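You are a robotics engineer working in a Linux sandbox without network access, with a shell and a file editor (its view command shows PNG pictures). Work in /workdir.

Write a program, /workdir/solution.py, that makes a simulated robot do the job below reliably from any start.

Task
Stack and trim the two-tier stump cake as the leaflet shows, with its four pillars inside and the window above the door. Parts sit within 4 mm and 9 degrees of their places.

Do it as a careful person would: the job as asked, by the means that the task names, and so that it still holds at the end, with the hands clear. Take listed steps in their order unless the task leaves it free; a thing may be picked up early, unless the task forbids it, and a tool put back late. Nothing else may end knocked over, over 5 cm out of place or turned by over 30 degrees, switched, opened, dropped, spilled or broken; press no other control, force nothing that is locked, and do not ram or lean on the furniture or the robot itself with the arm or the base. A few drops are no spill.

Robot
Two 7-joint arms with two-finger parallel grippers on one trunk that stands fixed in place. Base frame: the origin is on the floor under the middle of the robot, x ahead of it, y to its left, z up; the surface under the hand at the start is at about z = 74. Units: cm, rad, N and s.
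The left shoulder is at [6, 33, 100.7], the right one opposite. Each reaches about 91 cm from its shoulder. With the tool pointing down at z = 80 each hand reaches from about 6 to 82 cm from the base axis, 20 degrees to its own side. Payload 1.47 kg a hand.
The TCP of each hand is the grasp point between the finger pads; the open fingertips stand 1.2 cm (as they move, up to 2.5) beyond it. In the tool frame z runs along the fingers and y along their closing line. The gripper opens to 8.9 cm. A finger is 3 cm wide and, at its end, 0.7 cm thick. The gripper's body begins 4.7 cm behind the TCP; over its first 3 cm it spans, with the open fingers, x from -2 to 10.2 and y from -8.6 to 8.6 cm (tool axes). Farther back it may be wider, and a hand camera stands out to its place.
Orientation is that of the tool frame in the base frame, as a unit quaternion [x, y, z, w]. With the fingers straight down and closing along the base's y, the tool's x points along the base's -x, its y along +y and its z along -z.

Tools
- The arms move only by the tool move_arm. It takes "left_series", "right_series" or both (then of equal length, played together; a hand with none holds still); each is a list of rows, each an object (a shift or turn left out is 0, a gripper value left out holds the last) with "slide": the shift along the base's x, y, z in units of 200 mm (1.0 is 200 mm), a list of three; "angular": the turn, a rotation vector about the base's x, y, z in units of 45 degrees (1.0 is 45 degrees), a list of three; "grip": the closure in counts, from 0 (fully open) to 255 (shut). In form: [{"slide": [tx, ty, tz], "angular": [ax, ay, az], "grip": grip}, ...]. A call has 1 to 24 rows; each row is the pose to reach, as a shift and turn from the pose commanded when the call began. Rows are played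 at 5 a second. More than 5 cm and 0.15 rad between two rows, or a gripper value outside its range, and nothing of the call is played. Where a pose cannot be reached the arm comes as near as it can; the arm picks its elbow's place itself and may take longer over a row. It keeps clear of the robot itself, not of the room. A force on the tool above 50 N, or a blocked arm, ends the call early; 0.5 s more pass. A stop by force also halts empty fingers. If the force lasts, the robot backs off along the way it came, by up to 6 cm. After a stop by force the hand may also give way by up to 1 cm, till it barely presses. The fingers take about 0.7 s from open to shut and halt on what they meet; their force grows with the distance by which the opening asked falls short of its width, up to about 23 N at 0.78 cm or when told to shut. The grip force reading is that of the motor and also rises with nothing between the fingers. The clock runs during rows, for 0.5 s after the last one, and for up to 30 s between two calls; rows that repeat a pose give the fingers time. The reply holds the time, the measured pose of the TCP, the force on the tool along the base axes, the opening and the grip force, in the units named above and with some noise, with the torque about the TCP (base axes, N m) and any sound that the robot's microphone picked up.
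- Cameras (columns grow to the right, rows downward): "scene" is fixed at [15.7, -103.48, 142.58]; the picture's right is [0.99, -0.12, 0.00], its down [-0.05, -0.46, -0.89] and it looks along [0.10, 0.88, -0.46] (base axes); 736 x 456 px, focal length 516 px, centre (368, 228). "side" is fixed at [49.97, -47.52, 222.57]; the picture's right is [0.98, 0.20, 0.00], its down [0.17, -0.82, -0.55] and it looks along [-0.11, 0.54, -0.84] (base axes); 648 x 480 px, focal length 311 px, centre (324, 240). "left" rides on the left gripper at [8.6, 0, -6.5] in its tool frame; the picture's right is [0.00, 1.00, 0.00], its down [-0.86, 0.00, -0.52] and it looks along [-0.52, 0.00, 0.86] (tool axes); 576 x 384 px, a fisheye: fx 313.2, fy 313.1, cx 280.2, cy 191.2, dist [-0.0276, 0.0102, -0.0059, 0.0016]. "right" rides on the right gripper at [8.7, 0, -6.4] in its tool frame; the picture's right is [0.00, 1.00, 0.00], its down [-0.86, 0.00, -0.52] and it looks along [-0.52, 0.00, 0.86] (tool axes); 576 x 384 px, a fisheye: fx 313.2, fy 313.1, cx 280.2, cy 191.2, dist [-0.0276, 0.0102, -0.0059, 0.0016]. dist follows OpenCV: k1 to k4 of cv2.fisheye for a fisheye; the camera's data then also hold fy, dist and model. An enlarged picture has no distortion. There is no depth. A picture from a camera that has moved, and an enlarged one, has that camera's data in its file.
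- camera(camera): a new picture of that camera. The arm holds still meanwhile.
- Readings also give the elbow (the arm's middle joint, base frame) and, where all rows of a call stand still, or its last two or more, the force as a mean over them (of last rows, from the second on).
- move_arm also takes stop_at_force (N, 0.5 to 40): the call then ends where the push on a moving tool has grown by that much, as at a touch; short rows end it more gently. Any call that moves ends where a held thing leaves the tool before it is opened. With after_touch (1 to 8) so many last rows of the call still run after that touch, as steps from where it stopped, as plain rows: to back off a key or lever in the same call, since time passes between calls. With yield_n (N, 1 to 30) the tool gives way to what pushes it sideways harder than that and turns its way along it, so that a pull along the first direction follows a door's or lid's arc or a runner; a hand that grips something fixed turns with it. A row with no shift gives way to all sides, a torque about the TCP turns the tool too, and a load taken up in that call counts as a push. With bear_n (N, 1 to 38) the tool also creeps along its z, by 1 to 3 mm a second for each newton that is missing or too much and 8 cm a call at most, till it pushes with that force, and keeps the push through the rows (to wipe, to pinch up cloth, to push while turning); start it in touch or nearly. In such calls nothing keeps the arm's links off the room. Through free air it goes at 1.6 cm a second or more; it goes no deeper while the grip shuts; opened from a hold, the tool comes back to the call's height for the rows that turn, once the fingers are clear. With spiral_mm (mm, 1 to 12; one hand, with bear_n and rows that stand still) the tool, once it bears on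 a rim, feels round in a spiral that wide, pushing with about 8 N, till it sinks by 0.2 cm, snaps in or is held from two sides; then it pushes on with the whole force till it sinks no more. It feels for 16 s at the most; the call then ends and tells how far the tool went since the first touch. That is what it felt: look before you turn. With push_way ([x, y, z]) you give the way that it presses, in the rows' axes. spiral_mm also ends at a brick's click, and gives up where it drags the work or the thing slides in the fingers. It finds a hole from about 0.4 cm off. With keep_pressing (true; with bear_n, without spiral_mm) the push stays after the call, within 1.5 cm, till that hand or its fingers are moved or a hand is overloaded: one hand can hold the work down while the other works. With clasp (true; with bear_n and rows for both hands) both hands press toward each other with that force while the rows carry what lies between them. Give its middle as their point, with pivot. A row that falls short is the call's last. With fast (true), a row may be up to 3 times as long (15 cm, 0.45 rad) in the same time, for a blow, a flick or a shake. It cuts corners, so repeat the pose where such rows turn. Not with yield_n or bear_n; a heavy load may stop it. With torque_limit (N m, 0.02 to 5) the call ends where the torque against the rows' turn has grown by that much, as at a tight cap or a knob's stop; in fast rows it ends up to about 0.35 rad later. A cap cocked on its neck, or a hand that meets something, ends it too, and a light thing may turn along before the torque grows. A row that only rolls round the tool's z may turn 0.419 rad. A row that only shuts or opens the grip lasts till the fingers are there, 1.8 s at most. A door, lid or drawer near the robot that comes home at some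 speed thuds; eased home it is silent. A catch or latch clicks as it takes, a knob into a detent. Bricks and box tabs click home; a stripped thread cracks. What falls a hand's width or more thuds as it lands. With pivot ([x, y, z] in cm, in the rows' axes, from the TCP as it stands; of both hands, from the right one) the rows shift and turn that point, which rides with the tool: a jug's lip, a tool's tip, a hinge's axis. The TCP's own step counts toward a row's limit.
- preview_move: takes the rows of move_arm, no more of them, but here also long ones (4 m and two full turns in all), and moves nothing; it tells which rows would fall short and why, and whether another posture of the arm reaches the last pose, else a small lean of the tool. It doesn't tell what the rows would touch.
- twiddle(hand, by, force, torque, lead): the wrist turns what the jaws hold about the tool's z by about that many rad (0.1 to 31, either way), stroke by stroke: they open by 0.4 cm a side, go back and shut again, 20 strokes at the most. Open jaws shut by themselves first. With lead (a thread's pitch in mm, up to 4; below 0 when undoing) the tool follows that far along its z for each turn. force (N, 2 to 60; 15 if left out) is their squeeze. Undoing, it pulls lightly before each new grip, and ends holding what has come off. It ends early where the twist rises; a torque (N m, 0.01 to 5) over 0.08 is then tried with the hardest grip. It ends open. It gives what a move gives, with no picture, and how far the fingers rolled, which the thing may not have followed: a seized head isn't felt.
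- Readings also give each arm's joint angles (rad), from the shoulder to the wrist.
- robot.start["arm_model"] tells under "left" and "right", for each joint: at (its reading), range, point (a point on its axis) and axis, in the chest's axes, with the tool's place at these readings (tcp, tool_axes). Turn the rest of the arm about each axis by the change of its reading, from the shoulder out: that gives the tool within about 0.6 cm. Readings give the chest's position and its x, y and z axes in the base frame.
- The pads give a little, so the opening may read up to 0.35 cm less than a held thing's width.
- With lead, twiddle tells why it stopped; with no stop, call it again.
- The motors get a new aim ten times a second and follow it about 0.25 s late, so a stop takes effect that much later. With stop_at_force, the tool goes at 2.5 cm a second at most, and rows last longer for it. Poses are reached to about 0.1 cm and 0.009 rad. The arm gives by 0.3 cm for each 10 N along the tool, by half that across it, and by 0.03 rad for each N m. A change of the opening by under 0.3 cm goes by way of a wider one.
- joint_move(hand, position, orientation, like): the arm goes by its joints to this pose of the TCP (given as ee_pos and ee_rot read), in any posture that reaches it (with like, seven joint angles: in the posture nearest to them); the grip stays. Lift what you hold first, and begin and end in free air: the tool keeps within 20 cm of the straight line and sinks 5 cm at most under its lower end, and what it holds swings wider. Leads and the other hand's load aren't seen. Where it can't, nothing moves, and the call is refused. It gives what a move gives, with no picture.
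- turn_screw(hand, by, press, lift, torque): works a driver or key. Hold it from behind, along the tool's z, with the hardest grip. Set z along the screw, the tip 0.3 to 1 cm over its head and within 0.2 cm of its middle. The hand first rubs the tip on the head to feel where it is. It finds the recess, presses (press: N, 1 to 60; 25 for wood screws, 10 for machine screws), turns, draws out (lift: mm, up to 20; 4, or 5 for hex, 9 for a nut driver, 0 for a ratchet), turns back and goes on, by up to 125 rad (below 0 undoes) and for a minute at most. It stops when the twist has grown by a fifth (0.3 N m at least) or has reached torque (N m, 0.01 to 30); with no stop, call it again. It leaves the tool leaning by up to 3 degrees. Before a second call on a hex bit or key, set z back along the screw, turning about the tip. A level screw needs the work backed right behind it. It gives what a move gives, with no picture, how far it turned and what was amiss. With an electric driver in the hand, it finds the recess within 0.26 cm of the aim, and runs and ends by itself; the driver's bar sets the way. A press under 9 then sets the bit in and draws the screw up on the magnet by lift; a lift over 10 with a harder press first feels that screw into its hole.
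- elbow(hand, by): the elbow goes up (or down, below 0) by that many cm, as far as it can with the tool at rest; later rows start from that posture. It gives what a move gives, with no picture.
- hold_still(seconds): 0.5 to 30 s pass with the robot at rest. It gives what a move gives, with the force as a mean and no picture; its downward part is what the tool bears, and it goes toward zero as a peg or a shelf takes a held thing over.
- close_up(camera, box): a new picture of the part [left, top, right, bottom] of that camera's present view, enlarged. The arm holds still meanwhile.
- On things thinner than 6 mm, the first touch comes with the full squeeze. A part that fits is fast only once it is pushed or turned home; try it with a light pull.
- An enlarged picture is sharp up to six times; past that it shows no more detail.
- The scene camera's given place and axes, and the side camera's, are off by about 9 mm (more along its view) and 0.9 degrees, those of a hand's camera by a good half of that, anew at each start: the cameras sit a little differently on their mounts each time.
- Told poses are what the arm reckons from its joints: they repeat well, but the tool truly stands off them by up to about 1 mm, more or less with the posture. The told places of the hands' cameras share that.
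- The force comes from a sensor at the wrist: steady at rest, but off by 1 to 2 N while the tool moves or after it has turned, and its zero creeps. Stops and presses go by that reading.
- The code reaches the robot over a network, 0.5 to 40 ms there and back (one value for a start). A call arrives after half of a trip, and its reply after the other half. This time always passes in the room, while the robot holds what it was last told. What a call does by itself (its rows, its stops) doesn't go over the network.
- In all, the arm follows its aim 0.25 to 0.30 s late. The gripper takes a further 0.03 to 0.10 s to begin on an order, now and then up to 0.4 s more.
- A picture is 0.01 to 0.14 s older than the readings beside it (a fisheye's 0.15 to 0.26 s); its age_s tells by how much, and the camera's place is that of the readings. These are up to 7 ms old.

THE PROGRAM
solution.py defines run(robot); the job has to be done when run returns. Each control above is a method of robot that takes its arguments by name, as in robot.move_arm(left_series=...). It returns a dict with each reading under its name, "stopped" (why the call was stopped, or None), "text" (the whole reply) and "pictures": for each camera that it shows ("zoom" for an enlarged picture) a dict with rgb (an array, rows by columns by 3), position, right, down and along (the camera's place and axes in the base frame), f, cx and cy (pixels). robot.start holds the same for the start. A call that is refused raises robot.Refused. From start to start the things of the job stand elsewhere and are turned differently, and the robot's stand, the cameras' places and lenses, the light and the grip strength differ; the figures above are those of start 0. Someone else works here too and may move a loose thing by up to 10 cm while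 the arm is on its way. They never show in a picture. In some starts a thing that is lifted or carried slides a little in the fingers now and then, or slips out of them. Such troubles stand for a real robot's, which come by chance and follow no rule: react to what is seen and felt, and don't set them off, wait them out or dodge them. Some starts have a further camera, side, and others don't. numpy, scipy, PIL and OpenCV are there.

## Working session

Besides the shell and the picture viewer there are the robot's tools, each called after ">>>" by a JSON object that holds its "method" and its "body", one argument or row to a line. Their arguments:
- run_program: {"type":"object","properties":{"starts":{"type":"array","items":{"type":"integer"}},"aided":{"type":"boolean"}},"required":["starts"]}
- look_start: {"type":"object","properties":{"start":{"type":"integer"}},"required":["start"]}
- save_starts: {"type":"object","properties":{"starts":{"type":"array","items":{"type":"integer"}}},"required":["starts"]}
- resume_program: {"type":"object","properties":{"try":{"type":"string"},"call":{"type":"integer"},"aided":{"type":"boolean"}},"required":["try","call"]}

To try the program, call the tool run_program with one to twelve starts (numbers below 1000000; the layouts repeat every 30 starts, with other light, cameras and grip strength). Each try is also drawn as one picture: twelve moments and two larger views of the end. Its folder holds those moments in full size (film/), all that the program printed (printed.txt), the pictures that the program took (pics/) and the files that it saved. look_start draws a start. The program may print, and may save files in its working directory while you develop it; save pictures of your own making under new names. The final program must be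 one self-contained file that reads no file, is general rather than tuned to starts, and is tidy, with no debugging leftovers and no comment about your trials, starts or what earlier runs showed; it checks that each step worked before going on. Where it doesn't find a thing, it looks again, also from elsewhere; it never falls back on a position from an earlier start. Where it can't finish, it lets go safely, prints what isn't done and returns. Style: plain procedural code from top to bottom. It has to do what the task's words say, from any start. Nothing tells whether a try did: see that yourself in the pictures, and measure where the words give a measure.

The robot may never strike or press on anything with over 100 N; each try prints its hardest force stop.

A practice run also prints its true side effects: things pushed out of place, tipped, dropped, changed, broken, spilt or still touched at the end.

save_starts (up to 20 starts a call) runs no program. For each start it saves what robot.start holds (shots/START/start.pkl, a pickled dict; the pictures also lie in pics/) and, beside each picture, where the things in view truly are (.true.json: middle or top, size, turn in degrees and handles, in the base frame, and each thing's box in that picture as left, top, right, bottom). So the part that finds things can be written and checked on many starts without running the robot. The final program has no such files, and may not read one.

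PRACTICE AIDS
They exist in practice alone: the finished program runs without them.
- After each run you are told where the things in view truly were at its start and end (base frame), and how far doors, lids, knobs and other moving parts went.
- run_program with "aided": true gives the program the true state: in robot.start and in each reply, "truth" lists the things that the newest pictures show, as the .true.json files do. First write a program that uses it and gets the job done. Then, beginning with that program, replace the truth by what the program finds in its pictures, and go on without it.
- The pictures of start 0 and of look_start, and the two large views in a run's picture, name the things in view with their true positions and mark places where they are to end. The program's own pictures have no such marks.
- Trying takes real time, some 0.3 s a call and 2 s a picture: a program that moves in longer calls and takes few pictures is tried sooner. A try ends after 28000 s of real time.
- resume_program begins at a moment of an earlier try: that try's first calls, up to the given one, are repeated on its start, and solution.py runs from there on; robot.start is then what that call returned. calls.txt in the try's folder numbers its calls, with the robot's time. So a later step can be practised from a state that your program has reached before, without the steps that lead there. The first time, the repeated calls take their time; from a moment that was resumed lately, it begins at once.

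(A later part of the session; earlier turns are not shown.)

```bash
cd /workdir && cmp solution.py dev/old/final_2036.py && echo same; ls; ls dev; cat dev/ev.py; cat dev/meas.py; head -c 2500 dev/e060.txt
```

```text
same
__pycache__
dev
pics
runs
shots
solution.py
start0
brief.sh
build.sh
cal1l.npy
cal1r.npy
dl.py
e046.txt
e058.txt
e059.txt
e060.txt
e1.py
e2.py
e3.py
e4.py
e5.py
e6.py
e7.py
e8.py
e9.py
ed.py
ev.py
fin.py
gf.py
gf2.py
kin.py
lay.py
lg.sh
lg2.sh
mc.py
meas.py
mont.py
old
olib.py
pv.py
raw.py
refine.py
replay.py
resume.sh
show.py
src
st1.py
step.sh
stub_prev.py
sv.py
t1.py
t10.py
t11.py
t12.py
t13.py
t14.py
t15.py
t16.py
t17.py
t18.py
t19.py
t2.py
t20.py
t200.py
t201.py
t202.py
t203.py
t21.py
t22.py
t23.py
t24.py
t25.py
t26.py
t27.py
t3.py
t30.py
t31.py
t32.py
t33.py
t34.py
t35.py
t36.py
t37.py
t38.py
t39.py
t4.py
t40.py
t41.py
t42.py
t43.py
t44.py
t45.py
t46.py
t47.py
t48.py
t49.py
t5.py
t50.py
t51.py
t52.py
t53.py
t54.py
t55.py
t56.py
t57.py
t58.py
t6.py
t60.py
t7.py
t8.py
t9.py
truth.py
wrap.py
x1.py
x2.py
x3.py
x4.py
x5.py
x_close.py
x_door.py
x_drop.py
x_drop2.py
x_mix.py
x_mix2.py
x_only9.py
x_r123.py
x_r98.py
x_relay.py
x_t2.py
x_tier.py
xlib.py
import sys,glob,os,cv2,numpy as np
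rows=[]; px=130
for run in sorted(glob.glob('/workdir/runs/058*')+glob.glob('/workdir/runs/059*')+glob.glob('/workdir/runs/060*')):
    F=sorted((int(os.path.basename(f).split('_')[0]),f) for f in glob.glob(run+'/pics/*.png')); F=[x for x in F if x[0]>0]
    wide=[('zoom' not in f) for n,f in F]; groups=[]
    for i,w in enumerate(wide):
        if w and (i==0 or not wide[i-1]): groups.append([i,i])
        if w: groups[-1][1]=i
    late=[g for g in groups if F[g[0]][0]>100]
    if late: print(run[-3:],[(F[a][0],b-a+1) for a,b in late])
    for a,b in late:
        if b-a<1 or run.endswith('268'): continue
        ims=[]
        for n,f in F[a-7:a]+F[b+1:b+4]:
            im=cv2.resize(cv2.imread(f),(px,px),interpolation=cv2.INTER_AREA); cv2.putText(im,run[-3:]+':'+str(n),(2,14),0,.45,(0,255,255),1); ims.append(im)
        while len(ims)<10: ims.append(ims[0]*0)
        rows.append(np.hstack(ims))
cv2.imwrite('/workdir/pics/m1.png',np.vstack(rows))
# meas.py FILE : lines "start | cake x y yaw | P x y z ... | T x y z yaw | C .. | M .. | F x y z yaw .. | D x y z yaw"
from dl import *
MID={'door':(0,0,-.1),'fungus':(0,-.125,.15),'toadstool':(0,0,.92),'pillar':(0,0,4.575),'tier':(0,0,2.65),'candle':(0,0,3.75)}
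seats=[("pillar",shift(x,y,-9.0)) for x,y in PILLAR_HOLES]+[("tier",TIER_SEAT),("door",DOOR_SLOT@shift(z=-.1))]+[("fungus",s) for s in FUNGUS_SLOTS]+[("toadstool",shift(x,y)) for x,y in TOADSTOOL_HOLES]+[("candle",TIER_SEAT@shift(x,y,TIER_HEIGHT-2)) for x,y in CANDLE_HOLES]
K=dict(P='pillar',T='tier',C='candle',M='toadstool',F='fungus',D='door')
for line in open(sys.argv[1]):
    parts=[p.split() for p in line.split('|')]; x,y,yaw=map(float,parts[1]); cake=shift(x,y,84.2)@turn(z=yaw)@shift(y=-0.1)
    out=[];n=0;wa=0
    for p in parts[2:]:
        kind=K[p[0]]; v=np.array(p[1:],float).reshape(-1,4 if p[0] in 'TFD' else 3); worst=0
        for r in v:
            P=min((cake@s for k,s in seats if k==kind),key=lambda P:norm(apply(P,MID[kind])-r[:3])); n+=1
            worst=max(worst,norm(apply(P,MID[kind])-r[:3]))
            if len(r)>3: wa=max(wa,abs((r[3]-heading_of(P)+180)%360-180))
        out.append('%s %.2f'%(p[0],worst))
    print(parts[0][0],n,' '.join(out),'yaw %.1f'%wa)
260|57.5 9.5 -91|P 61.7 11.5 79.8 61.6 7.4 79.8 57.4 11.6 79.8 57.4 7.4 79.8|T 59.5 9.4 87 -91|C 58.2 9.4 92.4 60 11.8 92.4 60 7 92.4|M 51.7 4.6 85.1 52 14.7 85.1|F 53.8 .7 78.2 -23 50.8 16.2 80.4 -136 50.7 2.8 81 -46|D 48.2 9.6 77.8 -91
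261|52.1 -4 -95|P 56.3 -2.1 79.8 56.1 -6.4 79.8 52.2 -1.9 79.8 51.9 -6 79.8|T 54.2 -4.1 87 -94|C 52.8 -3.9 92.4 54.8 -1.7 92.4 54.5 -6.5 92.4|M 47 1.6 85.1 45.9 -8.5 85.1|F 47.8 -12.4 78.2 -27 45.9 3.2 80.4 -140 44.9 -10.2 81 -50|D 42.8 -3.3 77.8 -95
262|57.6 5.7 -90|T 59.6 5.7 87 -90|C 58.2 5.7 92.4 60 8.1 92.4 59.9 3.3 92.4|M 51.9 .8 85.1 52.1 11 85.1|F 50.8 -.9 81 -45 53.9 -3 78.2 -23 51 12.6 80.4 -135|D 48.3 5.8 77.8 -90
263|54.8 -.1 -94|P 59 1.7 79.8 58.8 -2.5 79.8 54.9 2 79.8 54.6 -2.2 79.8|T 56.9 -.2 87 -94|C 55.6 -.1 92.4 57.5 2.2 92.4 57.1 -2.6 92.4|M 48.7 -4.8 85.1 49.7 5.6 85.1|F 47.6 -6.3 81 -49 50.6 -8.6 78.2 -27 48.6 7.1 80.4 -139|D 45.5 .6 77.8 -94
264|60.8 -5.6 -88|P 60.7 -3.5 79.8 60.8 -7.7 79.8 64.9 -3.4 79.8 65 -7.5 79.8|T 62.9 -5.6 87 -88|C 61.5 -5.7 92.4 63.2 -3.1 92.4 63.3 -8 92.4|M 55.3 -10.9 85.1 55.1 -.6 85.1|F 57.5 -14.5 78.2 -20 53.8 .9 80.4 -133 54.3 -12.7 81 -43|D 51.5 -5.9 77.8 -88
265|62.8 10.3 -97|P 67 11.8 79.8 66.5 7.6 79.8 62.8 12.4 79.8 62.4 8.2 79.8|T 64.7 10 87 -98|C 63.3 10.2 92.4 65.4 12.3 92.4 64.7 7.6 92.4|M 57.9 16.1 85.1 56.4 6.1 85.1|F 58.1 2 78.2 -29 55.3 4.4 81 -52 56.9 17.8 80.4 -142|D 53.5 11.4 77.8 -97
266|43.8 -8 -2|P 41.9 -3.9 79.8 46.1 -4 79.8 41.7 -8.1 79.8 45.9 -8.3 79.8|T 43.9 -6.1 87 -2|C 43.9 -7.6 92.4 41.5 -5.7 92.4 46.4 -5.7 92.4|M 48.6 -13.9 85.1 38.4 -13.5 85.1|F 52.4 -12 78.2 66 36.8 -14.5 80.4 -47 50.4 -14.9 81 43|D 43.5 -17.3 77.8 -2
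267|50 6.4 -89|P 54 8.5 79.8 54.1 4.3 79.8 49.9 8.4 79.8 49.8 4.3 79.8|T 52 6.3 87 -90|C 50.6 6.3 92.4 52.5 8.7 92.4 52.4 3.9 92.4|M 44.4 11.6 85.1 44.2 1.3 85.1|F 43.2 13.1 80.4 -134 43.3 -.5 81 -44 46.5 -2.5 78.2 -22|D 40.6 6.3 77.8 -90
268|56.8 -8.7 -85|P 60.7 -6.2 79.8 61 -10.5 79.8 56.5 -6.6 79.8 56.8 -10.8 79.8|T 58.8 -8.6 87 -85|C 57.5 -8.7 92.4 59 -6.2 92.4 59.5 -11 92.4|M 50.8 -4 85.1 51.5 -14.3 85.1|F 50.7 -16 81 -40 53.9 -17.8 78.2 -17 49.5 -2.6 80.4 -130|D 47.5 -9.5 77.8 -85
269|46.4 -9.8 -84|P 50.2 -7.3 79.8 50.7 -11.6 79.8 46 -7.8 79.8 46.5 -11.9 79.8|T 48.3 -9.6 87 -84|C 46.9 -9.8 92.4 48.5 -7.2 92.4 49 -11.9 92.4|M 41.1 -15.4 85.1 40.3 -5.2 85.1|F 39 -3.8 80.4 -130 43.5 -18.9 78.2 -17 40.3 -17.2 81 -39|D 37.1 -10.7 77.8 -84
```

```bash
cd /workdir && ls -d runs/06* && sed -e "s#glob.glob('/workdir/runs/058\*')+glob.glob('/workdir/runs/059\*')+glob.glob('/workdir/runs/060\*')#glob.glob('/workdir/runs/'+sys.argv[1]+'*')#" dev/ev.py > dev/ev2.py && python3 dev/ev2.py 064; for r in runs/064*; do echo $r; cat $r/printed.txt | head -20; wc -l < $r/calls.txt; tail -1 $r/calls.txt | cut -c1-150; done; ls runs/064*270
```

```text
runs/060_start260
runs/060_start261
runs/060_start262
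runs/060_start263
runs/060_start264
runs/060_start265
runs/060_start266
runs/060_start267
runs/060_start268
runs/060_start269
runs/061_start251
runs/062_start251
runs/063_start250
runs/063_start251
runs/063_start256
runs/063_start264
runs/064_start251
runs/064_start270
runs/064_start271
runs/064_start272
runs/064_start273
runs/064_start274
runs/064_start275
runs/064_start276
runs/064_start277
runs/064_start278
runs/064_start279
251 [(230, 1)]
270 [(263, 1), (416, 6)]
272 [(322, 6)]
274 [(393, 6)]
278 [(262, 6)]
runs/064_start251
The cake is stacked and trimmed.
532
532 861.1 s move_arm
runs/064_start270
The cake is stacked and trimmed.
599
599 969.1 s move_arm
runs/064_start271
The cake is stacked and trimmed.
574
574 952.5 s move_arm
runs/064_start272
The cake is stacked and trimmed.
607
607 1044.5 s move_arm
runs/064_start273
The cake is stacked and trimmed.
614
614 1092.1 s move_arm
runs/064_start274
The cake is stacked and trimmed.
582
582 937.5 s move_arm
runs/064_start275
The cake is stacked and trimmed.
511
511 826.4 s move_arm
runs/064_start276
The cake is stacked and trimmed.
537
537 841.9 s move_arm
runs/064_start277
The cake is stacked and trimmed.
548
548 877.4 s move_arm
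runs/064_start278
The cake is stacked and trimmed.
533
533 893.9 s move_arm
runs/064_start279
The cake is stacked and trimmed.
538
538 877.2 s move_arm
calls.txt
film
film.png
pics
printed.txt
solution.py
```

>>> {"method": "run_program", "body": {
  "starts": [280,281,282,283,284,285,286,287,288,289]
}}

```text
start 280: the program ran to its end; ended at 848 s after 536 calls; force stops 0; side effects: none; picture: runs/065_start280/film.png
truly, at the start (base frame, cm): large stump tier middle [47.4, 4.5, 79.1], turned -89.0 degrees; cake pillar middle [53.2, 41.8, 79.1], turned -84.0 degrees; cake pillar middle [53.8, 36.7, 79.1], turned -84.0 degrees; cake pillar middle [54.3, 31.5, 79.1], turned -84.0 degrees; cake pillar middle [54.8, 26.3, 79.1], turned -84.0 degrees; small stump tier middle [53.9, -18.8, 80.6], turned -77.0 degrees; beeswax candle middle [48.1, 36.5, 78.2], turned -84.0 degrees; beeswax candle middle [48.5, 32.5, 78.2], turned -84.0 degrees; beeswax candle middle [48.9, 28.5, 78.2], turned -84.0 degrees; marzipan toadstool middle [33.9, 42.1, 75.0], turned -129.0 degrees; marzipan toadstool middle [62.6, 34.9, 75.0], turned -163.0 degrees; marzipan shelf fungus middle [29.0, -0.1, 74.7], turned 27.0 degrees; marzipan shelf fungus middle [29.4, -12.0, 75.1], turned -166.0 degrees; marzipan shelf fungus middle [36.3, -29.6, 75.5], turned 44.0 degrees; marzipan fairy door middle [32.4, 22.6, 76.6], turned 85.0 degrees; pillar block middle [51.2, 33.8, 75.4], turned -84.0 degrees
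truly, at the end (base frame, cm): large stump tier middle [47.4, 4.5, 79.1], turned -89.0 degrees; cake pillar middle [51.4, 6.7, 79.8], turned -112.0 degrees; cake pillar middle [51.5, 2.4, 79.8], turned -169.0 degrees; cake pillar middle [47.2, 6.6, 79.8], turned -171.0 degrees; cake pillar middle [47.4, 2.4, 79.8], turned -166.0 degrees; small stump tier middle [49.4, 4.5, 87.0], turned -89.0 degrees; beeswax candle middle [48.1, 4.5, 92.4], turned -89.0 degrees; beeswax candle middle [49.8, 7.0, 92.4], turned -149.0 degrees; beeswax candle middle [49.9, 2.1, 92.4], turned 121.0 degrees; marzipan toadstool middle [41.7, -0.7, 85.1], turned 93.0 degrees; marzipan toadstool middle [41.7, 9.5, 85.1], turned -14.0 degrees; marzipan shelf fungus middle [43.9, -4.3, 78.2], turned -21.0 degrees; marzipan shelf fungus middle [40.5, 11.1, 80.4], turned -134.0 degrees; marzipan shelf fungus middle [40.8, -2.4, 81.0], turned -44.0 degrees; marzipan fairy door middle [38.0, 4.3, 77.8], turned -88.0 degrees; marble door board middle [38.2, 30.0, 74.4], turned -90.0 degrees
The cake is stacked and trimmed.

start 281: the program ran to its end; ended at 1055 s after 632 calls; force stops 0; side effects: none; picture: runs/065_start281/film.png
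truly, at the start (base frame, cm): large stump tier middle [58.4, 6.2, 79.1], turned -88.0 degrees; cake pillar middle [65.8, 41.5, 79.1], turned -90.0 degrees; cake pillar middle [65.8, 36.3, 79.1], turned -90.0 degrees; cake pillar middle [65.9, 31.1, 79.1], turned -90.0 degrees; cake pillar middle [65.9, 25.9, 79.1], turned -90.0 degrees; small stump tier middle [64.5, -18.2, 80.6], turned -72.0 degrees; beeswax candle middle [60.2, 36.7, 78.2], turned -90.0 degrees; beeswax candle middle [60.3, 32.7, 78.2], turned -90.0 degrees; beeswax candle middle [60.3, 28.7, 78.2], turned -90.0 degrees; marzipan toadstool middle [39.2, 26.9, 75.0], turned -145.0 degrees; marzipan toadstool middle [78.0, 31.1, 75.0], turned 96.0 degrees; marzipan shelf fungus middle [39.0, 15.8, 74.7], turned -40.0 degrees; marzipan shelf fungus middle [41.9, -41.6, 74.7], turned 71.0 degrees; marzipan shelf fungus middle [46.7, -26.8, 75.5], turned -20.0 degrees; marzipan fairy door middle [48.4, 40.8, 76.6], turned 84.0 degrees; marble door board middle [48.2, 30.0, 74.4], turned -90.0 degrees
truly, at the end (base frame, cm): large stump tier middle [58.4, 6.2, 79.1], turned -88.0 degrees; small stump tier middle [60.4, 6.2, 87.0], turned -88.0 degrees; beeswax candle middle [59.1, 6.2, 92.4], turned 32.0 degrees; beeswax candle middle [60.8, 8.6, 92.4], turned 51.0 degrees; beeswax candle middle [61.0, 3.8, 92.4], turned -44.0 degrees; marzipan toadstool middle [52.9, 0.9, 85.1], turned 151.0 degrees; marzipan toadstool middle [52.7, 11.1, 85.1], turned 97.0 degrees; marzipan shelf fungus middle [51.5, 12.7, 80.4], turned -133.0 degrees; marzipan shelf fungus middle [51.9, -0.8, 81.0], turned -43.0 degrees; marzipan shelf fungus middle [55.1, -2.8, 78.2], turned -21.0 degrees; marzipan fairy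 door middle [49.1, 5.8, 77.8], turned -88.0 degrees
The cake is stacked and trimmed.

start 282: the program ran to its end; ended at 824 s after 505 calls; force stops 0; side effects: none; picture: runs/065_start282/film.png
truly, at the start (base frame, cm): large stump tier middle [42.4, -9.3, 79.1], turned 174.0 degrees; cake pillar middle [61.0, 26.3, 79.1], turned -90.0 degrees; cake pillar middle [61.0, 21.1, 79.1], turned -90.0 degrees; cake pillar middle [61.0, 15.9, 79.1], turned -90.0 degrees; cake pillar middle [61.0, 10.7, 79.1], turned -90.0 degrees; small stump tier middle [57.1, -32.0, 80.6], turned -91.0 degrees; beeswax candle middle [55.4, 21.5, 78.2], turned -90.0 degrees; beeswax candle middle [55.4, 17.5, 78.2], turned -90.0 degrees; beeswax candle middle [55.4, 13.5, 78.2], turned -90.0 degrees; marzipan toadstool middle [63.0, -5.5, 75.0], turned 23.0 degrees; marzipan toadstool middle [62.3, 36.1, 75.0], turned 120.0 degrees; marzipan shelf fungus middle [64.8, -45.9, 74.7], turned -58.0 degrees; marzipan shelf fungus middle [52.9, -44.9, 74.7], turned 150.0 degrees; marzipan shelf fungus middle [36.2, -33.0, 75.4], turned -51.0 degrees; marzipan fairy door middle [40.9, 22.3, 77.0], turned 134.0 degrees; marble door board middle [44.3, 15.6, 74.4], turned -102.0 degrees
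truly, at the end (base frame, cm): large stump tier middle [42.4, -9.3, 79.1], turned 174.0 degrees; cake pillar middle [44.1, -13.6, 79.8], turned -142.0 degrees; cake pillar middle [39.9, -13.1, 79.8], turned -112.0 degrees; cake pillar middle [44.6, -9.5, 79.8], turned 177.0 degrees; cake pillar middle [40.3, -9.0, 79.8], turned -69.0 degrees; small stump tier middle [42.3, -11.3, 87.0], turned 174.0 degrees; beeswax candle middle [42.5, -10.0, 92.4], turned 170.0 degrees; beeswax candle middle [44.6, -11.9, 92.4], turned -87.0 degrees; beeswax candle middle [39.8, -11.5, 92.4], turned 129.0 degrees; marzipan toadstool middle [38.1, -3.1, 85.1], turned -22.0 degrees; marzipan toadstool middle [48.1, -4.3, 85.1], turned 5.0 degrees; marzipan shelf fungus middle [34.1, -4.7, 78.2], turned -118.0 degrees; marzipan shelf fungus middle [36.5, -1.9, 81.0], turned -141.0 degrees; marzipan shelf fungus middle [49.8, -3.4, 80.4], turned 128.0 degrees; marzipan fairy door middle [43.4, -0.1, 77.8], turned 174.0 degrees; marble marzipan board middle [42.2, -38.5, 74.4], turned -90.0 degrees
The cake is stacked and trimmed.

start 283: the program ran to its end; ended at 871 s after 535 calls; force stops 0; side effects: none; picture: runs/065_start283/film.png
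truly, at the start (base frame, cm): large stump tier middle [53.8, -3.7, 79.1], turned -88.0 degrees; cake pillar middle [60.4, 31.1, 79.1], turned -85.0 degrees; cake pillar middle [60.9, 26.0, 79.1], turned -85.0 degrees; cake pillar middle [61.3, 20.8, 79.1], turned -85.0 degrees; cake pillar middle [61.7, 15.6, 79.1], turned -85.0 degrees; small stump tier middle [58.6, -35.7, 80.6], turned -107.0 degrees; beeswax candle middle [55.2, 25.9, 78.2], turned -85.0 degrees; beeswax candle middle [55.6, 21.9, 78.2], turned -85.0 degrees; beeswax candle middle [55.9, 17.9, 78.2], turned -85.0 degrees; marzipan toadstool middle [35.3, 11.1, 75.0], turned 64.0 degrees; marzipan toadstool middle [34.1, -5.2, 75.0], turned 50.0 degrees; marzipan shelf fungus middle [47.7, -23.2, 75.5], turned -58.0 degrees; marzipan shelf fungus middle [36.0, -46.2, 75.3], turned -167.0 degrees; marzipan shelf fungus middle [34.3, -17.8, 74.7], turned -84.0 degrees; marzipan fairy door middle [40.1, 31.5, 76.6], turned -155.0 degrees; marble door board middle [43.2, 20.0, 74.4], turned -90.0 degrees
truly, at the end (base frame, cm): large stump tier middle [53.8, -3.7, 79.1], turned -88.0 degrees; cake pillar middle [57.8, -1.4, 79.8], turned -60.0 degrees; cake pillar middle [58.0, -5.7, 79.8], turned 22.0 degrees; cake pillar middle [53.6, -1.6, 79.8], turned -52.0 degrees; cake pillar middle [53.7, -5.8, 79.8], turned -62.0 degrees; small stump tier middle [55.7, -3.6, 87.0], turned -88.0 degrees; beeswax candle middle [54.3, -3.7, 92.4], turned 33.0 degrees; beeswax candle middle [56.0, -1.3, 92.4], turned 78.0 degrees; beeswax candle middle [56.2, -5.9, 92.4], turned -178.0 degrees; marzipan toadstool middle [48.3, -8.8, 85.1], turned 76.0 degrees; marzipan toadstool middle [48.1, 1.4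, 85.1], turned 106.0 degrees; marzipan shelf fungus middle [47.4, -10.7, 81.0], turned -43.0 degrees; marzipan shelf fungus middle [50.4, -12.6, 78.2], turned -21.0 degrees; marzipan shelf fungus middle [46.9, 2.8, 80.4], turned -133.0 degrees; marzipan fairy door middle [44.5, -3.9, 77.8], turned -88.0 degrees; marble marzipan board middle [42.2, -33.5, 74.4], turned -90.0 degrees
The cake is stacked and trimmed.

start 284: the program ran to its end; ended at 1011 s after 616 calls; force stops 0; side effects: none; picture: runs/065_start284/film.png
truly, at the start (base frame, cm): large stump tier middle [62.7, 5.0, 79.1], turned -90.0 degrees; cake pillar middle [70.4, 40.8, 79.1], turned -89.0 degrees; cake pillar middle [70.4, 35.6, 79.1], turned -89.0 degrees; cake pillar middle [70.5, 30.4, 79.1], turned -89.0 degrees; cake pillar middle [70.5, 25.2, 79.1], turned -89.0 degrees; small stump tier middle [70.6, -19.5, 80.6], turned -86.0 degrees; beeswax candle middle [64.8, 35.9, 78.2], turned -89.0 degrees; beeswax candle middle [64.9, 31.9, 78.2], turned -89.0 degrees; beeswax candle middle [64.9, 27.9, 78.2], turned -89.0 degrees; marzipan toadstool middle [86.1, 31.9, 75.0], turned 62.0 degrees; marzipan toadstool middle [52.6, 35.9, 75.8], turned 76.0 degrees; marzipan shelf fungus middle [47.3, -13.6, 75.5], turned -108.0 degrees; marzipan shelf fungus middle [44.5, 15.6, 74.7], turned 81.0 degrees; marzipan shelf fungus middle [43.7, -25.4, 74.7], turned -31.0 degrees; marzipan fairy door middle [57.0, 22.9, 77.0], turned 87.0 degrees; marble door board middle [54.6, 30.5, 74.4], turned -104.0 degrees
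truly, at the end (base frame, cm): large stump tier middle [62.7, 5.0, 79.1], turned -90.0 degrees; cake pillar middle [66.8, 7.2, 79.8], turned 150.0 degrees; cake pillar middle [66.8, 2.9, 79.8], turned 150.0 degrees; cake pillar middle [62.6, 7.1, 79.8], turned -30.0 degrees; cake pillar middle [62.6, 2.9, 79.8], turned -115.0 degrees; small stump tier middle [64.7, 5.0, 87.0], turned -89.0 degrees; beeswax candle middle [63.3, 4.9, 92.4], turned 92.0 degrees; beeswax candle middle [65.1, 7.5, 92.4], turned -150.0 degrees; beeswax candle middle [65.2, 2.5, 92.4], turned -150.0 degrees; marzipan toadstool middle [57.3, 10.2, 85.1], turned 57.0 degrees; marzipan toadstool middle [57.1, 0.0, 85.1], turned 109.0 degrees; marzipan shelf fungus middle [56.0, -1.8, 81.0], turned -45.0 degrees; marzipan shelf fungus middle [59.0, -3.7, 78.2], turned -23.0 degrees; marzipan shelf fungus middle [56.0, 11.8, 80.4], turned -135.0 degrees; marzipan fairy door middle [53.2, 5.0, 77.8], turned -90.0 degrees
The cake is stacked and trimmed.

start 285: the program ran to its end; ended at 915 s after 562 calls; force stops 0; side effects: none; picture: runs/065_start285/film.png
truly, at the start (base frame, cm): large stump tier middle [46.4, 5.5, 79.1], turned -85.0 degrees; cake pillar middle [55.1, 45.1, 79.1], turned -98.0 degrees; cake pillar middle [54.5, 39.9, 79.1], turned -98.0 degrees; cake pillar middle [53.8, 34.8, 79.1], turned -98.0 degrees; cake pillar middle [53.1, 29.6, 79.1], turned -98.0 degrees; small stump tier middle [56.0, -18.9, 80.6], turned -83.0 degrees; beeswax candle middle [49.0, 41.1, 78.2], turned -98.0 degrees; beeswax candle middle [48.4, 37.1, 78.2], turned -98.0 degrees; beeswax candle middle [47.9, 33.1, 78.2], turned -98.0 degrees; marzipan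 toadstool middle [27.5, 27.1, 75.0], turned -149.0 degrees; marzipan toadstool middle [67.7, 39.1, 75.0], turned -18.0 degrees; marzipan shelf fungus middle [43.3, -19.5, 75.3], turned -164.0 degrees; marzipan shelf fungus middle [30.1, -17.9, 75.0], turned 111.0 degrees; marzipan shelf fungus middle [37.8, -33.8, 75.5], turned 145.0 degrees; marzipan fairy door middle [36.5, 37.7, 77.4], turned -51.0 degrees; pillar block middle [51.3, 37.7, 75.4], turned -98.0 degrees
truly, at the end (base frame, cm): large stump tier middle [46.4, 5.5, 79.1], turned -85.0 degrees; cake pillar middle [50.3, 7.9, 79.8], turned -112.0 degrees; cake pillar middle [50.8, 3.7, 79.8], turned -99.0 degrees; cake pillar middle [46.1, 7.6, 79.8], turned -115.0 degrees; cake pillar middle [46.5, 3.4, 79.8], turned -146.0 degrees; small stump tier middle [48.4, 5.7, 87.0], turned -85.0 degrees; beeswax candle middle [47.0, 5.5, 92.4], turned -116.0 degrees; beeswax candle middle [48.6, 8.1, 92.4], turned -161.0 degrees; beeswax candle middle [49.0, 3.3, 92.4], turned 65.0 degrees; marzipan toadstool middle [41.1, 0.0, 85.1], turned 62.0 degrees; marzipan toadstool middle [40.4, 10.2, 85.1], turned 133.0 degrees; marzipan shelf fungus middle [40.2, -1.8, 81.0], turned -40.0 degrees; marzipan shelf fungus middle [39.1, 11.6, 80.4], turned -130.0 degrees; marzipan shelf fungus middle [43.5, -3.6, 78.2], turned -18.0 degrees; marzipan fairy door middle [37.1, 4.6, 77.8], turned -85.0 degrees; marble door board middle [37.6, 33.7, 74.4], turned -87.0 degrees
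The cake is stacked and trimmed.

start 286: the program ran to its end; ended at 1014 s after 602 calls; force stops 0; side effects: none; picture: runs/065_start286/film.png
truly, at the start (base frame, cm): large stump tier middle [59.8, 8.6, 79.1], turned -88.0 degrees; cake pillar middle [65.5, 47.4, 79.1], turned -93.0 degrees; cake pillar middle [65.3, 42.2, 79.1], turned -93.0 degrees; cake pillar middle [65.0, 37.0, 79.1], turned -93.0 degrees; cake pillar middle [64.8, 31.8, 79.1], turned -93.0 degrees; small stump tier middle [63.9, -22.5, 80.6], turned -112.0 degrees; beeswax candle middle [59.7, 42.9, 78.2], turned -93.0 degrees; beeswax candle middle [59.5, 38.9, 78.2], turned -93.0 degrees; beeswax candle middle [59.3, 34.9, 78.2], turned -93.0 degrees; marzipan toadstool middle [79.1, 38.1, 75.0], turned 112.0 degrees; marzipan toadstool middle [41.2, 23.6, 75.0], turned 87.0 degrees; marzipan shelf fungus middle [42.4, -36.1, 74.7], turned 29.0 degrees; marzipan shelf fungus middle [43.8, -22.5, 75.5], turned 25.0 degrees; marzipan shelf fungus middle [39.0, 0.7, 74.7], turned 127.0 degrees; marzipan fairy door middle [47.7, 34.1, 77.4], turned -153.0 degrees; marble door board middle [48.0, 38.5, 74.4], turned -102.0 degrees
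truly, at the end (base frame, cm): large stump tier middle [59.8, 8.6, 79.1], turned -88.0 degrees; cake pillar middle [63.9, 10.8, 79.8], turned -107.0 degrees; cake pillar middle [64.1, 6.7, 79.8], turned -105.0 degrees; cake pillar middle [59.8, 10.7, 79.8], turned -103.0 degrees; small stump tier middle [61.9, 8.7, 87.0], turned -88.0 degrees; beeswax candle middle [60.6, 8.6, 92.4], turned -163.0 degrees; beeswax candle middle [62.2, 11.2, 92.4], turned -133.0 degrees; beeswax candle middle [62.4, 6.4, 92.4], turned -58.0 degrees; marzipan toadstool middle [54.1, 13.6, 85.1], turned 109.0 degrees; marzipan toadstool middle [54.3, 3.3, 85.1], turned 154.0 degrees; marzipan shelf fungus middle [56.6, -0.3, 78.2], turned -20.0 degrees; marzipan shelf fungus middle [52.9, 15.1, 80.4], turned -133.0 degrees; marzipan shelf fungus middle [53.4, 1.7, 81.0], turned -43.0 degrees; marzipan fairy door middle [50.5, 8.3, 77.8], turned -88.0 degrees; marble door board middle [48.0, 38.5, 74.4], turned -102.0 degrees
The cake is stacked and trimmed.

start 287: the program ran to its end; ended at 864 s after 510 calls; force stops 0; side effects: none; picture: runs/065_start287/film.png
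truly, at the start (base frame, cm): large stump tier middle [54.0, 4.0, 79.1], turned -88.0 degrees; cake pillar middle [64.4, 40.3, 79.1], turned -90.0 degrees; cake pillar middle [64.4, 35.1, 79.1], turned -90.0 degrees; cake pillar middle [64.4, 29.9, 79.1], turned -90.0 degrees; cake pillar middle [64.3, 24.7, 79.1], turned -90.0 degrees; small stump tier middle [57.0, -37.6, 77.6], turned 151.0 degrees; beeswax candle middle [58.8, 35.5, 78.2], turned -90.0 degrees; beeswax candle middle [58.8, 31.5, 78.2], turned -90.0 degrees; beeswax candle middle [58.8, 27.5, 78.2], turned -90.0 degrees; marzipan toadstool middle [50.6, 47.1, 75.0], turned -81.0 degrees; marzipan toadstool middle [34.5, 20.0, 75.0], turned 15.0 degrees; marzipan shelf fungus middle [35.3, 6.6, 74.7], turned 150.0 degrees; marzipan shelf fungus middle [45.8, -23.5, 75.5], turned -52.0 degrees; marzipan shelf fungus middle [41.2, -35.8, 75.5], turned 135.0 degrees; marzipan fairy door middle [49.6, 32.9, 77.4], turned -131.0 degrees; marble door board middle [46.0, 29.4, 74.4], turned -90.0 degrees
truly, at the end (base frame, cm): large stump tier middle [54.0, 4.0, 79.1], turned -88.0 degrees; cake pillar middle [58.0, 6.3, 79.8], turned -123.0 degrees; cake pillar middle [58.2, 2.0, 79.8], turned -85.0 degrees; cake pillar middle [53.9, 6.1, 79.8], turned -160.0 degrees; cake pillar middle [53.9, 1.9, 79.8], turned -153.0 degrees; small stump tier middle [56.0, 4.1, 87.0], turned -87.0 degrees; beeswax candle middle [54.5, 4.0, 92.4], turned 63.0 degrees; beeswax candle middle [56.3, 6.6, 92.4], turned 98.0 degrees; beeswax candle middle [56.5, 1.8, 92.4], turned -171.0 degrees; marzipan toadstool middle [48.3, 9.1, 85.1], turned 116.0 degrees; marzipan toadstool middle [48.5, -1.1, 85.1],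 turned 83.0 degrees; marzipan shelf fungus middle [47.5, -2.9, 81.0], turned -43.0 degrees; marzipan shelf fungus middle [47.0, 10.5, 80.4], turned -133.0 degrees; marzipan shelf fungus middle [50.6, -4.8, 78.2], turned -21.0 degrees; marzipan fairy door middle [44.7, 3.8, 77.8], turned -89.0 degrees; marble door board middle [46.0, 29.4, 74.4], turned -90.0 degrees
The cake is stacked and trimmed.

start 288: the program ran to its end; ended at 834 s after 522 calls; force stops 0; side effects: none; picture: runs/065_start288/film.png
truly, at the start (base frame, cm): large stump tier middle [52.3, 5.4, 79.1], turned -90.0 degrees; cake pillar middle [61.6, 40.8, 79.1], turned -88.0 degrees; cake pillar middle [61.8, 35.6, 79.1], turned -88.0 degrees; cake pillar middle [62.0, 30.4, 79.1], turned -88.0 degrees; cake pillar middle [62.1, 25.2, 79.1], turned -88.0 degrees; small stump tier middle [57.3, -23.6, 80.6], turned -95.0 degrees; beeswax candle middle [56.2, 35.8, 78.2], turned -88.0 degrees; beeswax candle middle [56.3, 31.8, 78.2], turned -88.0 degrees; beeswax candle middle [56.4, 27.8, 78.2], turned -88.0 degrees; marzipan toadstool middle [49.6, 29.0, 75.5], turned -95.0 degrees; marzipan toadstool middle [36.0, 37.0, 75.0], turned -109.0 degrees; marzipan shelf fungus middle [37.1, -41.8, 74.7], turned -51.0 degrees; marzipan shelf fungus middle [40.8, -11.9, 75.5], turned -92.0 degrees; marzipan shelf fungus middle [57.4, -38.0, 74.7], turned -19.0 degrees; marzipan fairy door middle [33.7, 13.7, 76.6], turned 167.0 degrees; marble door board middle [44.2, 27.4, 74.4], turned -90.0 degrees
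truly, at the end (base frame, cm): large stump tier middle [52.3, 5.4, 79.1], turned -90.0 degrees; cake pillar middle [56.5, 7.5, 79.8], turned -15.0 degrees; cake pillar middle [56.4, 3.3, 79.8], turned -117.0 degrees; cake pillar middle [52.2, 7.5, 79.8], turned -180.0 degrees; cake pillar middle [52.3, 3.4, 79.8], turned 180.0 degrees; small stump tier middle [54.4, 5.4, 87.0], turned -90.0 degrees; beeswax candle middle [53.1, 5.4, 92.4], turned -89.0 degrees; beeswax candle middle [54.9, 7.8, 92.4], turned -151.0 degrees; beeswax candle middle [54.8, 3.0, 92.4], turned -104.0 degrees; marzipan toadstool middle [46.8, 10.7, 85.1], turned 15.0 degrees; marzipan toadstool middle [46.6, 0.3, 85.1], turned 59.0 degrees; marzipan shelf fungus middle [45.5, -1.2, 81.0], turned -45.0 degrees; marzipan shelf fungus middle [45.7, 12.2, 80.4], turned -135.0 degrees; marzipan shelf fungus middle [48.6, -3.4, 78.2], turned -23.0 degrees; marzipan fairy door middle [43.0, 5.5, 77.8], turned -90.0 degrees
The cake is stacked and trimmed.

start 289: the program ran to its end; ended at 890 s after 535 calls; force stops 0; side effects: none; picture: runs/065_start289/film.png
truly, at the start (base frame, cm): large stump tier middle [62.0, 5.7, 79.1], turned -87.0 degrees; cake pillar middle [73.6, 43.4, 79.1], turned -86.0 degrees; cake pillar middle [74.0, 38.2, 79.1], turned -86.0 degrees; cake pillar middle [74.3, 33.0, 79.1], turned -86.0 degrees; cake pillar middle [74.6, 27.8, 79.1], turned -86.0 degrees; small stump tier middle [70.7, -19.4, 80.6], turned -89.0 degrees; beeswax candle middle [68.3, 38.2, 78.2], turned -86.0 degrees; beeswax candle middle [68.6, 34.2, 78.2], turned -86.0 degrees; beeswax candle middle [68.9, 30.2, 78.2], turned -86.0 degrees; marzipan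 toadstool middle [47.3, 43.1, 75.0], turned -43.0 degrees; marzipan toadstool middle [57.6, 27.6, 75.8], turned -141.0 degrees; marzipan shelf fungus middle [72.0, -31.3, 74.7], turned -127.0 degrees; marzipan shelf fungus middle [45.9, -26.4, 75.1], turned -102.0 degrees; marzipan shelf fungus middle [58.0, -27.3, 75.4], turned 131.0 degrees; marzipan fairy door middle [43.1, 10.1, 76.6], turned 4.0 degrees; marble door board middle [56.9, 29.6, 74.4], turned -55.0 degrees
truly, at the end (base frame, cm): large stump tier middle [62.0, 5.7, 79.1], turned -87.0 degrees; cake pillar middle [66.0, 8.0, 79.8], turned -103.0 degrees; cake pillar middle [66.2, 3.9, 79.8], turned -118.0 degrees; cake pillar middle [61.8, 7.9, 79.8], turned 166.0 degrees; cake pillar middle [62.0, 3.6, 79.8], turned 167.0 degrees; small stump tier middle [64.0, 5.8, 87.0], turned -87.0 degrees; beeswax candle middle [62.6, 5.8, 92.4], turned -26.0 degrees; beeswax candle middle [64.3, 8.3, 92.4], turned -102.0 degrees; beeswax candle middle [64.6, 3.4, 92.4], turned -118.0 degrees; marzipan toadstool middle [56.6, 0.5, 85.1], turned 153.0 degrees; marzipan toadstool middle [56.3, 10.7, 85.1], turned 121.0 degrees; marzipan shelf fungus middle [58.8, -3.2, 78.2], turned -20.0 degrees; marzipan shelf fungus middle [55.0, 12.1, 80.4], turned -133.0 degrees; marzipan shelf fungus middle [55.6, -1.3, 81.0], turned -43.0 degrees; marzipan fairy door middle [52.6, 5.4, 77.8], turned -87.0 degrees
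The cake is stacked and trimmed.
```

```bash
cd /workdir && cat > dev/e065.txt <<'E'
280|47.4 4.5 -89|P 51.4 6.7 79.8 51.5 2.4 79.8 47.2 6.6 79.8 47.4 2.4 79.8|T 49.4 4.5 87 -89|C 48.1 4.5 92.4 49.8 7 92.4 49.9 2.1 92.4|M 41.7 -.7 85.1 41.7 9.5 85.1|F 43.9 -4.3 78.2 -21 40.5 11.1 80.4 -134 40.8 -2.4 81 -44|D 38 4.3 77.8 -88
281|58.4 6.2 -88|T 60.4 6.2 87 -88|C 59.1 6.2 92.4 60.8 8.6 92.4 61 3.8 92.4|M 52.9 .9 85.1 52.7 11.1 85.1|F 51.5 12.7 80.4 -133 51.9 -.8 81 -43 55.1 -2.8 78.2 -21|D 49.1 5.8 77.8 -88
282|42.4 -9.3 174|P 44.1 -13.6 79.8 39.9 -13.1 79.8 44.6 -9.5 79.8 40.3 -9 79.8|T 42.3 -11.3 87 174|C 42.5 -10 92.4 44.6 -11.9 92.4 39.8 -11.5 92.4|M 38.1 -3.1 85.1 48.1 -4.3 85.1|F 34.1 -4.7 78.2 -118 36.5 -1.9 81 -141 49.8 -3.4 80.4 128|D 43.4 -.1 77.8 174
283|53.8 -3.7 -88|P 57.8 -1.4 79.8 58 -5.7 79.8 53.6 -1.6 79.8 53.7 -5.8 79.8|T 55.7 -3.6 87 -88|C 54.3 -3.7 92.4 56 -1.3 92.4 56.2 -5.9 92.4|M 48.3 -8.8 85.1 48.1 1.4 85.1|F 47.4 -10.7 81 -43 50.4 -12.6 78.2 -21 46.9 2.8 80.4 -133|D 44.5 -3.9 77.8 -88
284|62.7 5 -90|P 66.8 7.2 79.8 66.8 2.9 79.8 62.6 7.1 79.8 62.6 2.9 79.8|T 64.7 5 87 -89|C 63.3 4.9 92.4 65.1 7.5 92.4 65.2 2.5 92.4|M 57.3 10.2 85.1 57.1 0 85.1|F 56 -1.8 81 -45 59 -3.7 78.2 -23 56 11.8 80.4 -135|D 53.2 5 77.8 -90
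285|46.4 5.5 -85|P 50.3 7.9 79.8 50.8 3.7 79.8 46.1 7.6 79.8 46.5 3.4 79.8|T 48.4 5.7 87 -85|C 47 5.5 92.4 48.6 8.1 92.4 49 3.3 92.4|M 41.1 0 85.1 40.4 10.2 85.1|F 40.2 -1.8 81 -40 39.1 11.6 80.4 -130 43.5 -3.6 78.2 -18|D 37.1 4.6 77.8 -85
286|59.8 8.6 -88|P 63.9 10.8 79.8 64.1 6.7 79.8 59.8 10.7 79.8|T 61.9 8.7 87 -88|C 60.6 8.6 92.4 62.2 11.2 92.4 62.4 6.4 92.4|M 54.1 13.6 85.1 54.3 3.3 85.1|F 56.6 -.3 78.2 -20 52.9 15.1 80.4 -133 53.4 1.7 81 -43|D 50.5 8.3 77.8 -88
287|54 4 -88|P 58 6.3 79.8 58.2 2 79.8 53.9 6.1 79.8 53.9 1.9 79.8|T 56 4.1 87 -87|C 54.5 4 92.4 56.3 6.6 92.4 56.5 1.8 92.4|M 48.3 9.1 85.1 48.5 -1.1 85.1|F 47.5 -2.9 81 -43 47 10.5 80.4 -133 50.6 -4.8 78.2 -21|D 44.7 3.8 77.8 -89
288|52.3 5.4 -90|P 56.5 7.5 79.8 56.4 3.3 79.8 52.2 7.5 79.8 52.3 3.4 79.8|T 54.4 5.4 87 -90|C 53.1 5.4 92.4 54.9 7.8 92.4 54.8 3 92.4|M 46.8 10.7 85.1 46.6 .3 85.1|F 45.5 -1.2 81 -45 45.7 12.2 80.4 -135 48.6 -3.4 78.2 -23|D 43 5.5 77.8 -90
289|62 5.7 -87|P 66 8 79.8 66.2 3.9 79.8 61.8 7.9 79.8 62 3.6 79.8|T 64 5.8 87 -87|C 62.6 5.8 92.4 64.3 8.3 92.4 64.6 3.4 92.4|M 56.6 .5 85.1 56.3 10.7 85.1|F 58.8 -3.2 78.2 -20 55 12.1 80.4 -133 55.6 -1.3 81 -43|D 52.6 5.4 77.8 -87
E
(cd dev && python3 meas.py e065.txt); python3 dev/ev2.py 06[45]; cat dev/pv.py
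```

```text
280 14 P 0.09 T 0.04 C 0.10 M 0.15 F 0.16 D 0.04 yaw 1.0
281 10 T 0.07 C 0.14 M 0.11 F 0.14 D 0.12 yaw 1.0
282 14 P 0.13 T 0.11 C 0.19 M 0.09 F 0.12 D 0.15 yaw 0.5
283 14 P 0.08 T 0.11 C 0.14 M 0.11 F 0.11 D 0.16 yaw 1.0
284 14 P 0.10 T 0.00 C 0.14 M 0.11 F 0.16 D 0.10 yaw 1.0
285 14 P 0.14 T 0.03 C 0.05 M 0.06 F 0.13 D 0.10 yaw 1.0
286 13 P 0.18 T 0.10 C 0.20 M 0.10 F 0.17 D 0.10 yaw 0.5
287 14 P 0.08 T 0.03 C 0.12 M 0.11 F 0.16 D 0.16 yaw 1.0
288 14 P 0.15 T 0.10 C 0.20 M 0.10 F 0.16 D 0.14 yaw 1.0
289 14 P 0.11 T 0.01 C 0.08 M 0.12 F 0.12 D 0.19 yaw 1.5
251 [(230, 1)]
270 [(263, 1), (416, 6)]
272 [(322, 6)]
274 [(393, 6)]
278 [(262, 6)]
280 [(225, 1)]
281 [(266, 8), (397, 8)]
282 [(231, 1)]
286 [(310, 8)]
# pv.py RUN A B [cols] [px] : montage of the raw pictures of a run
import sys,glob,os,cv2,numpy as np
run=sorted(glob.glob('/workdir/runs/%s*'%sys.argv[1]))[0]; a,b=int(sys.argv[2]),int(sys.argv[3]); cols=int(sys.argv[4]) if len(sys.argv)>4 else 7; px=int(sys.argv[5]) if len(sys.argv)>5 else 180
F=sorted((int(os.path.basename(f).split('_')[0]),f) for f in glob.glob(run+'/pics/*.png')); ims=[]
for n,f in F:
    if a<=n<=b:
        im=cv2.resize(cv2.imread(f),(px,px),interpolation=cv2.INTER_AREA); cv2.putText(im,str(n),(2,14),0,.5,(0,255,255),1); ims.append(im)
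while len(ims)%cols: ims.append(ims[0]*0)
cv2.imwrite('/workdir/pics/m1.png',np.vstack([np.hstack(ims[i:i+cols]) for i in range(0,len(ims),cols)]))
```

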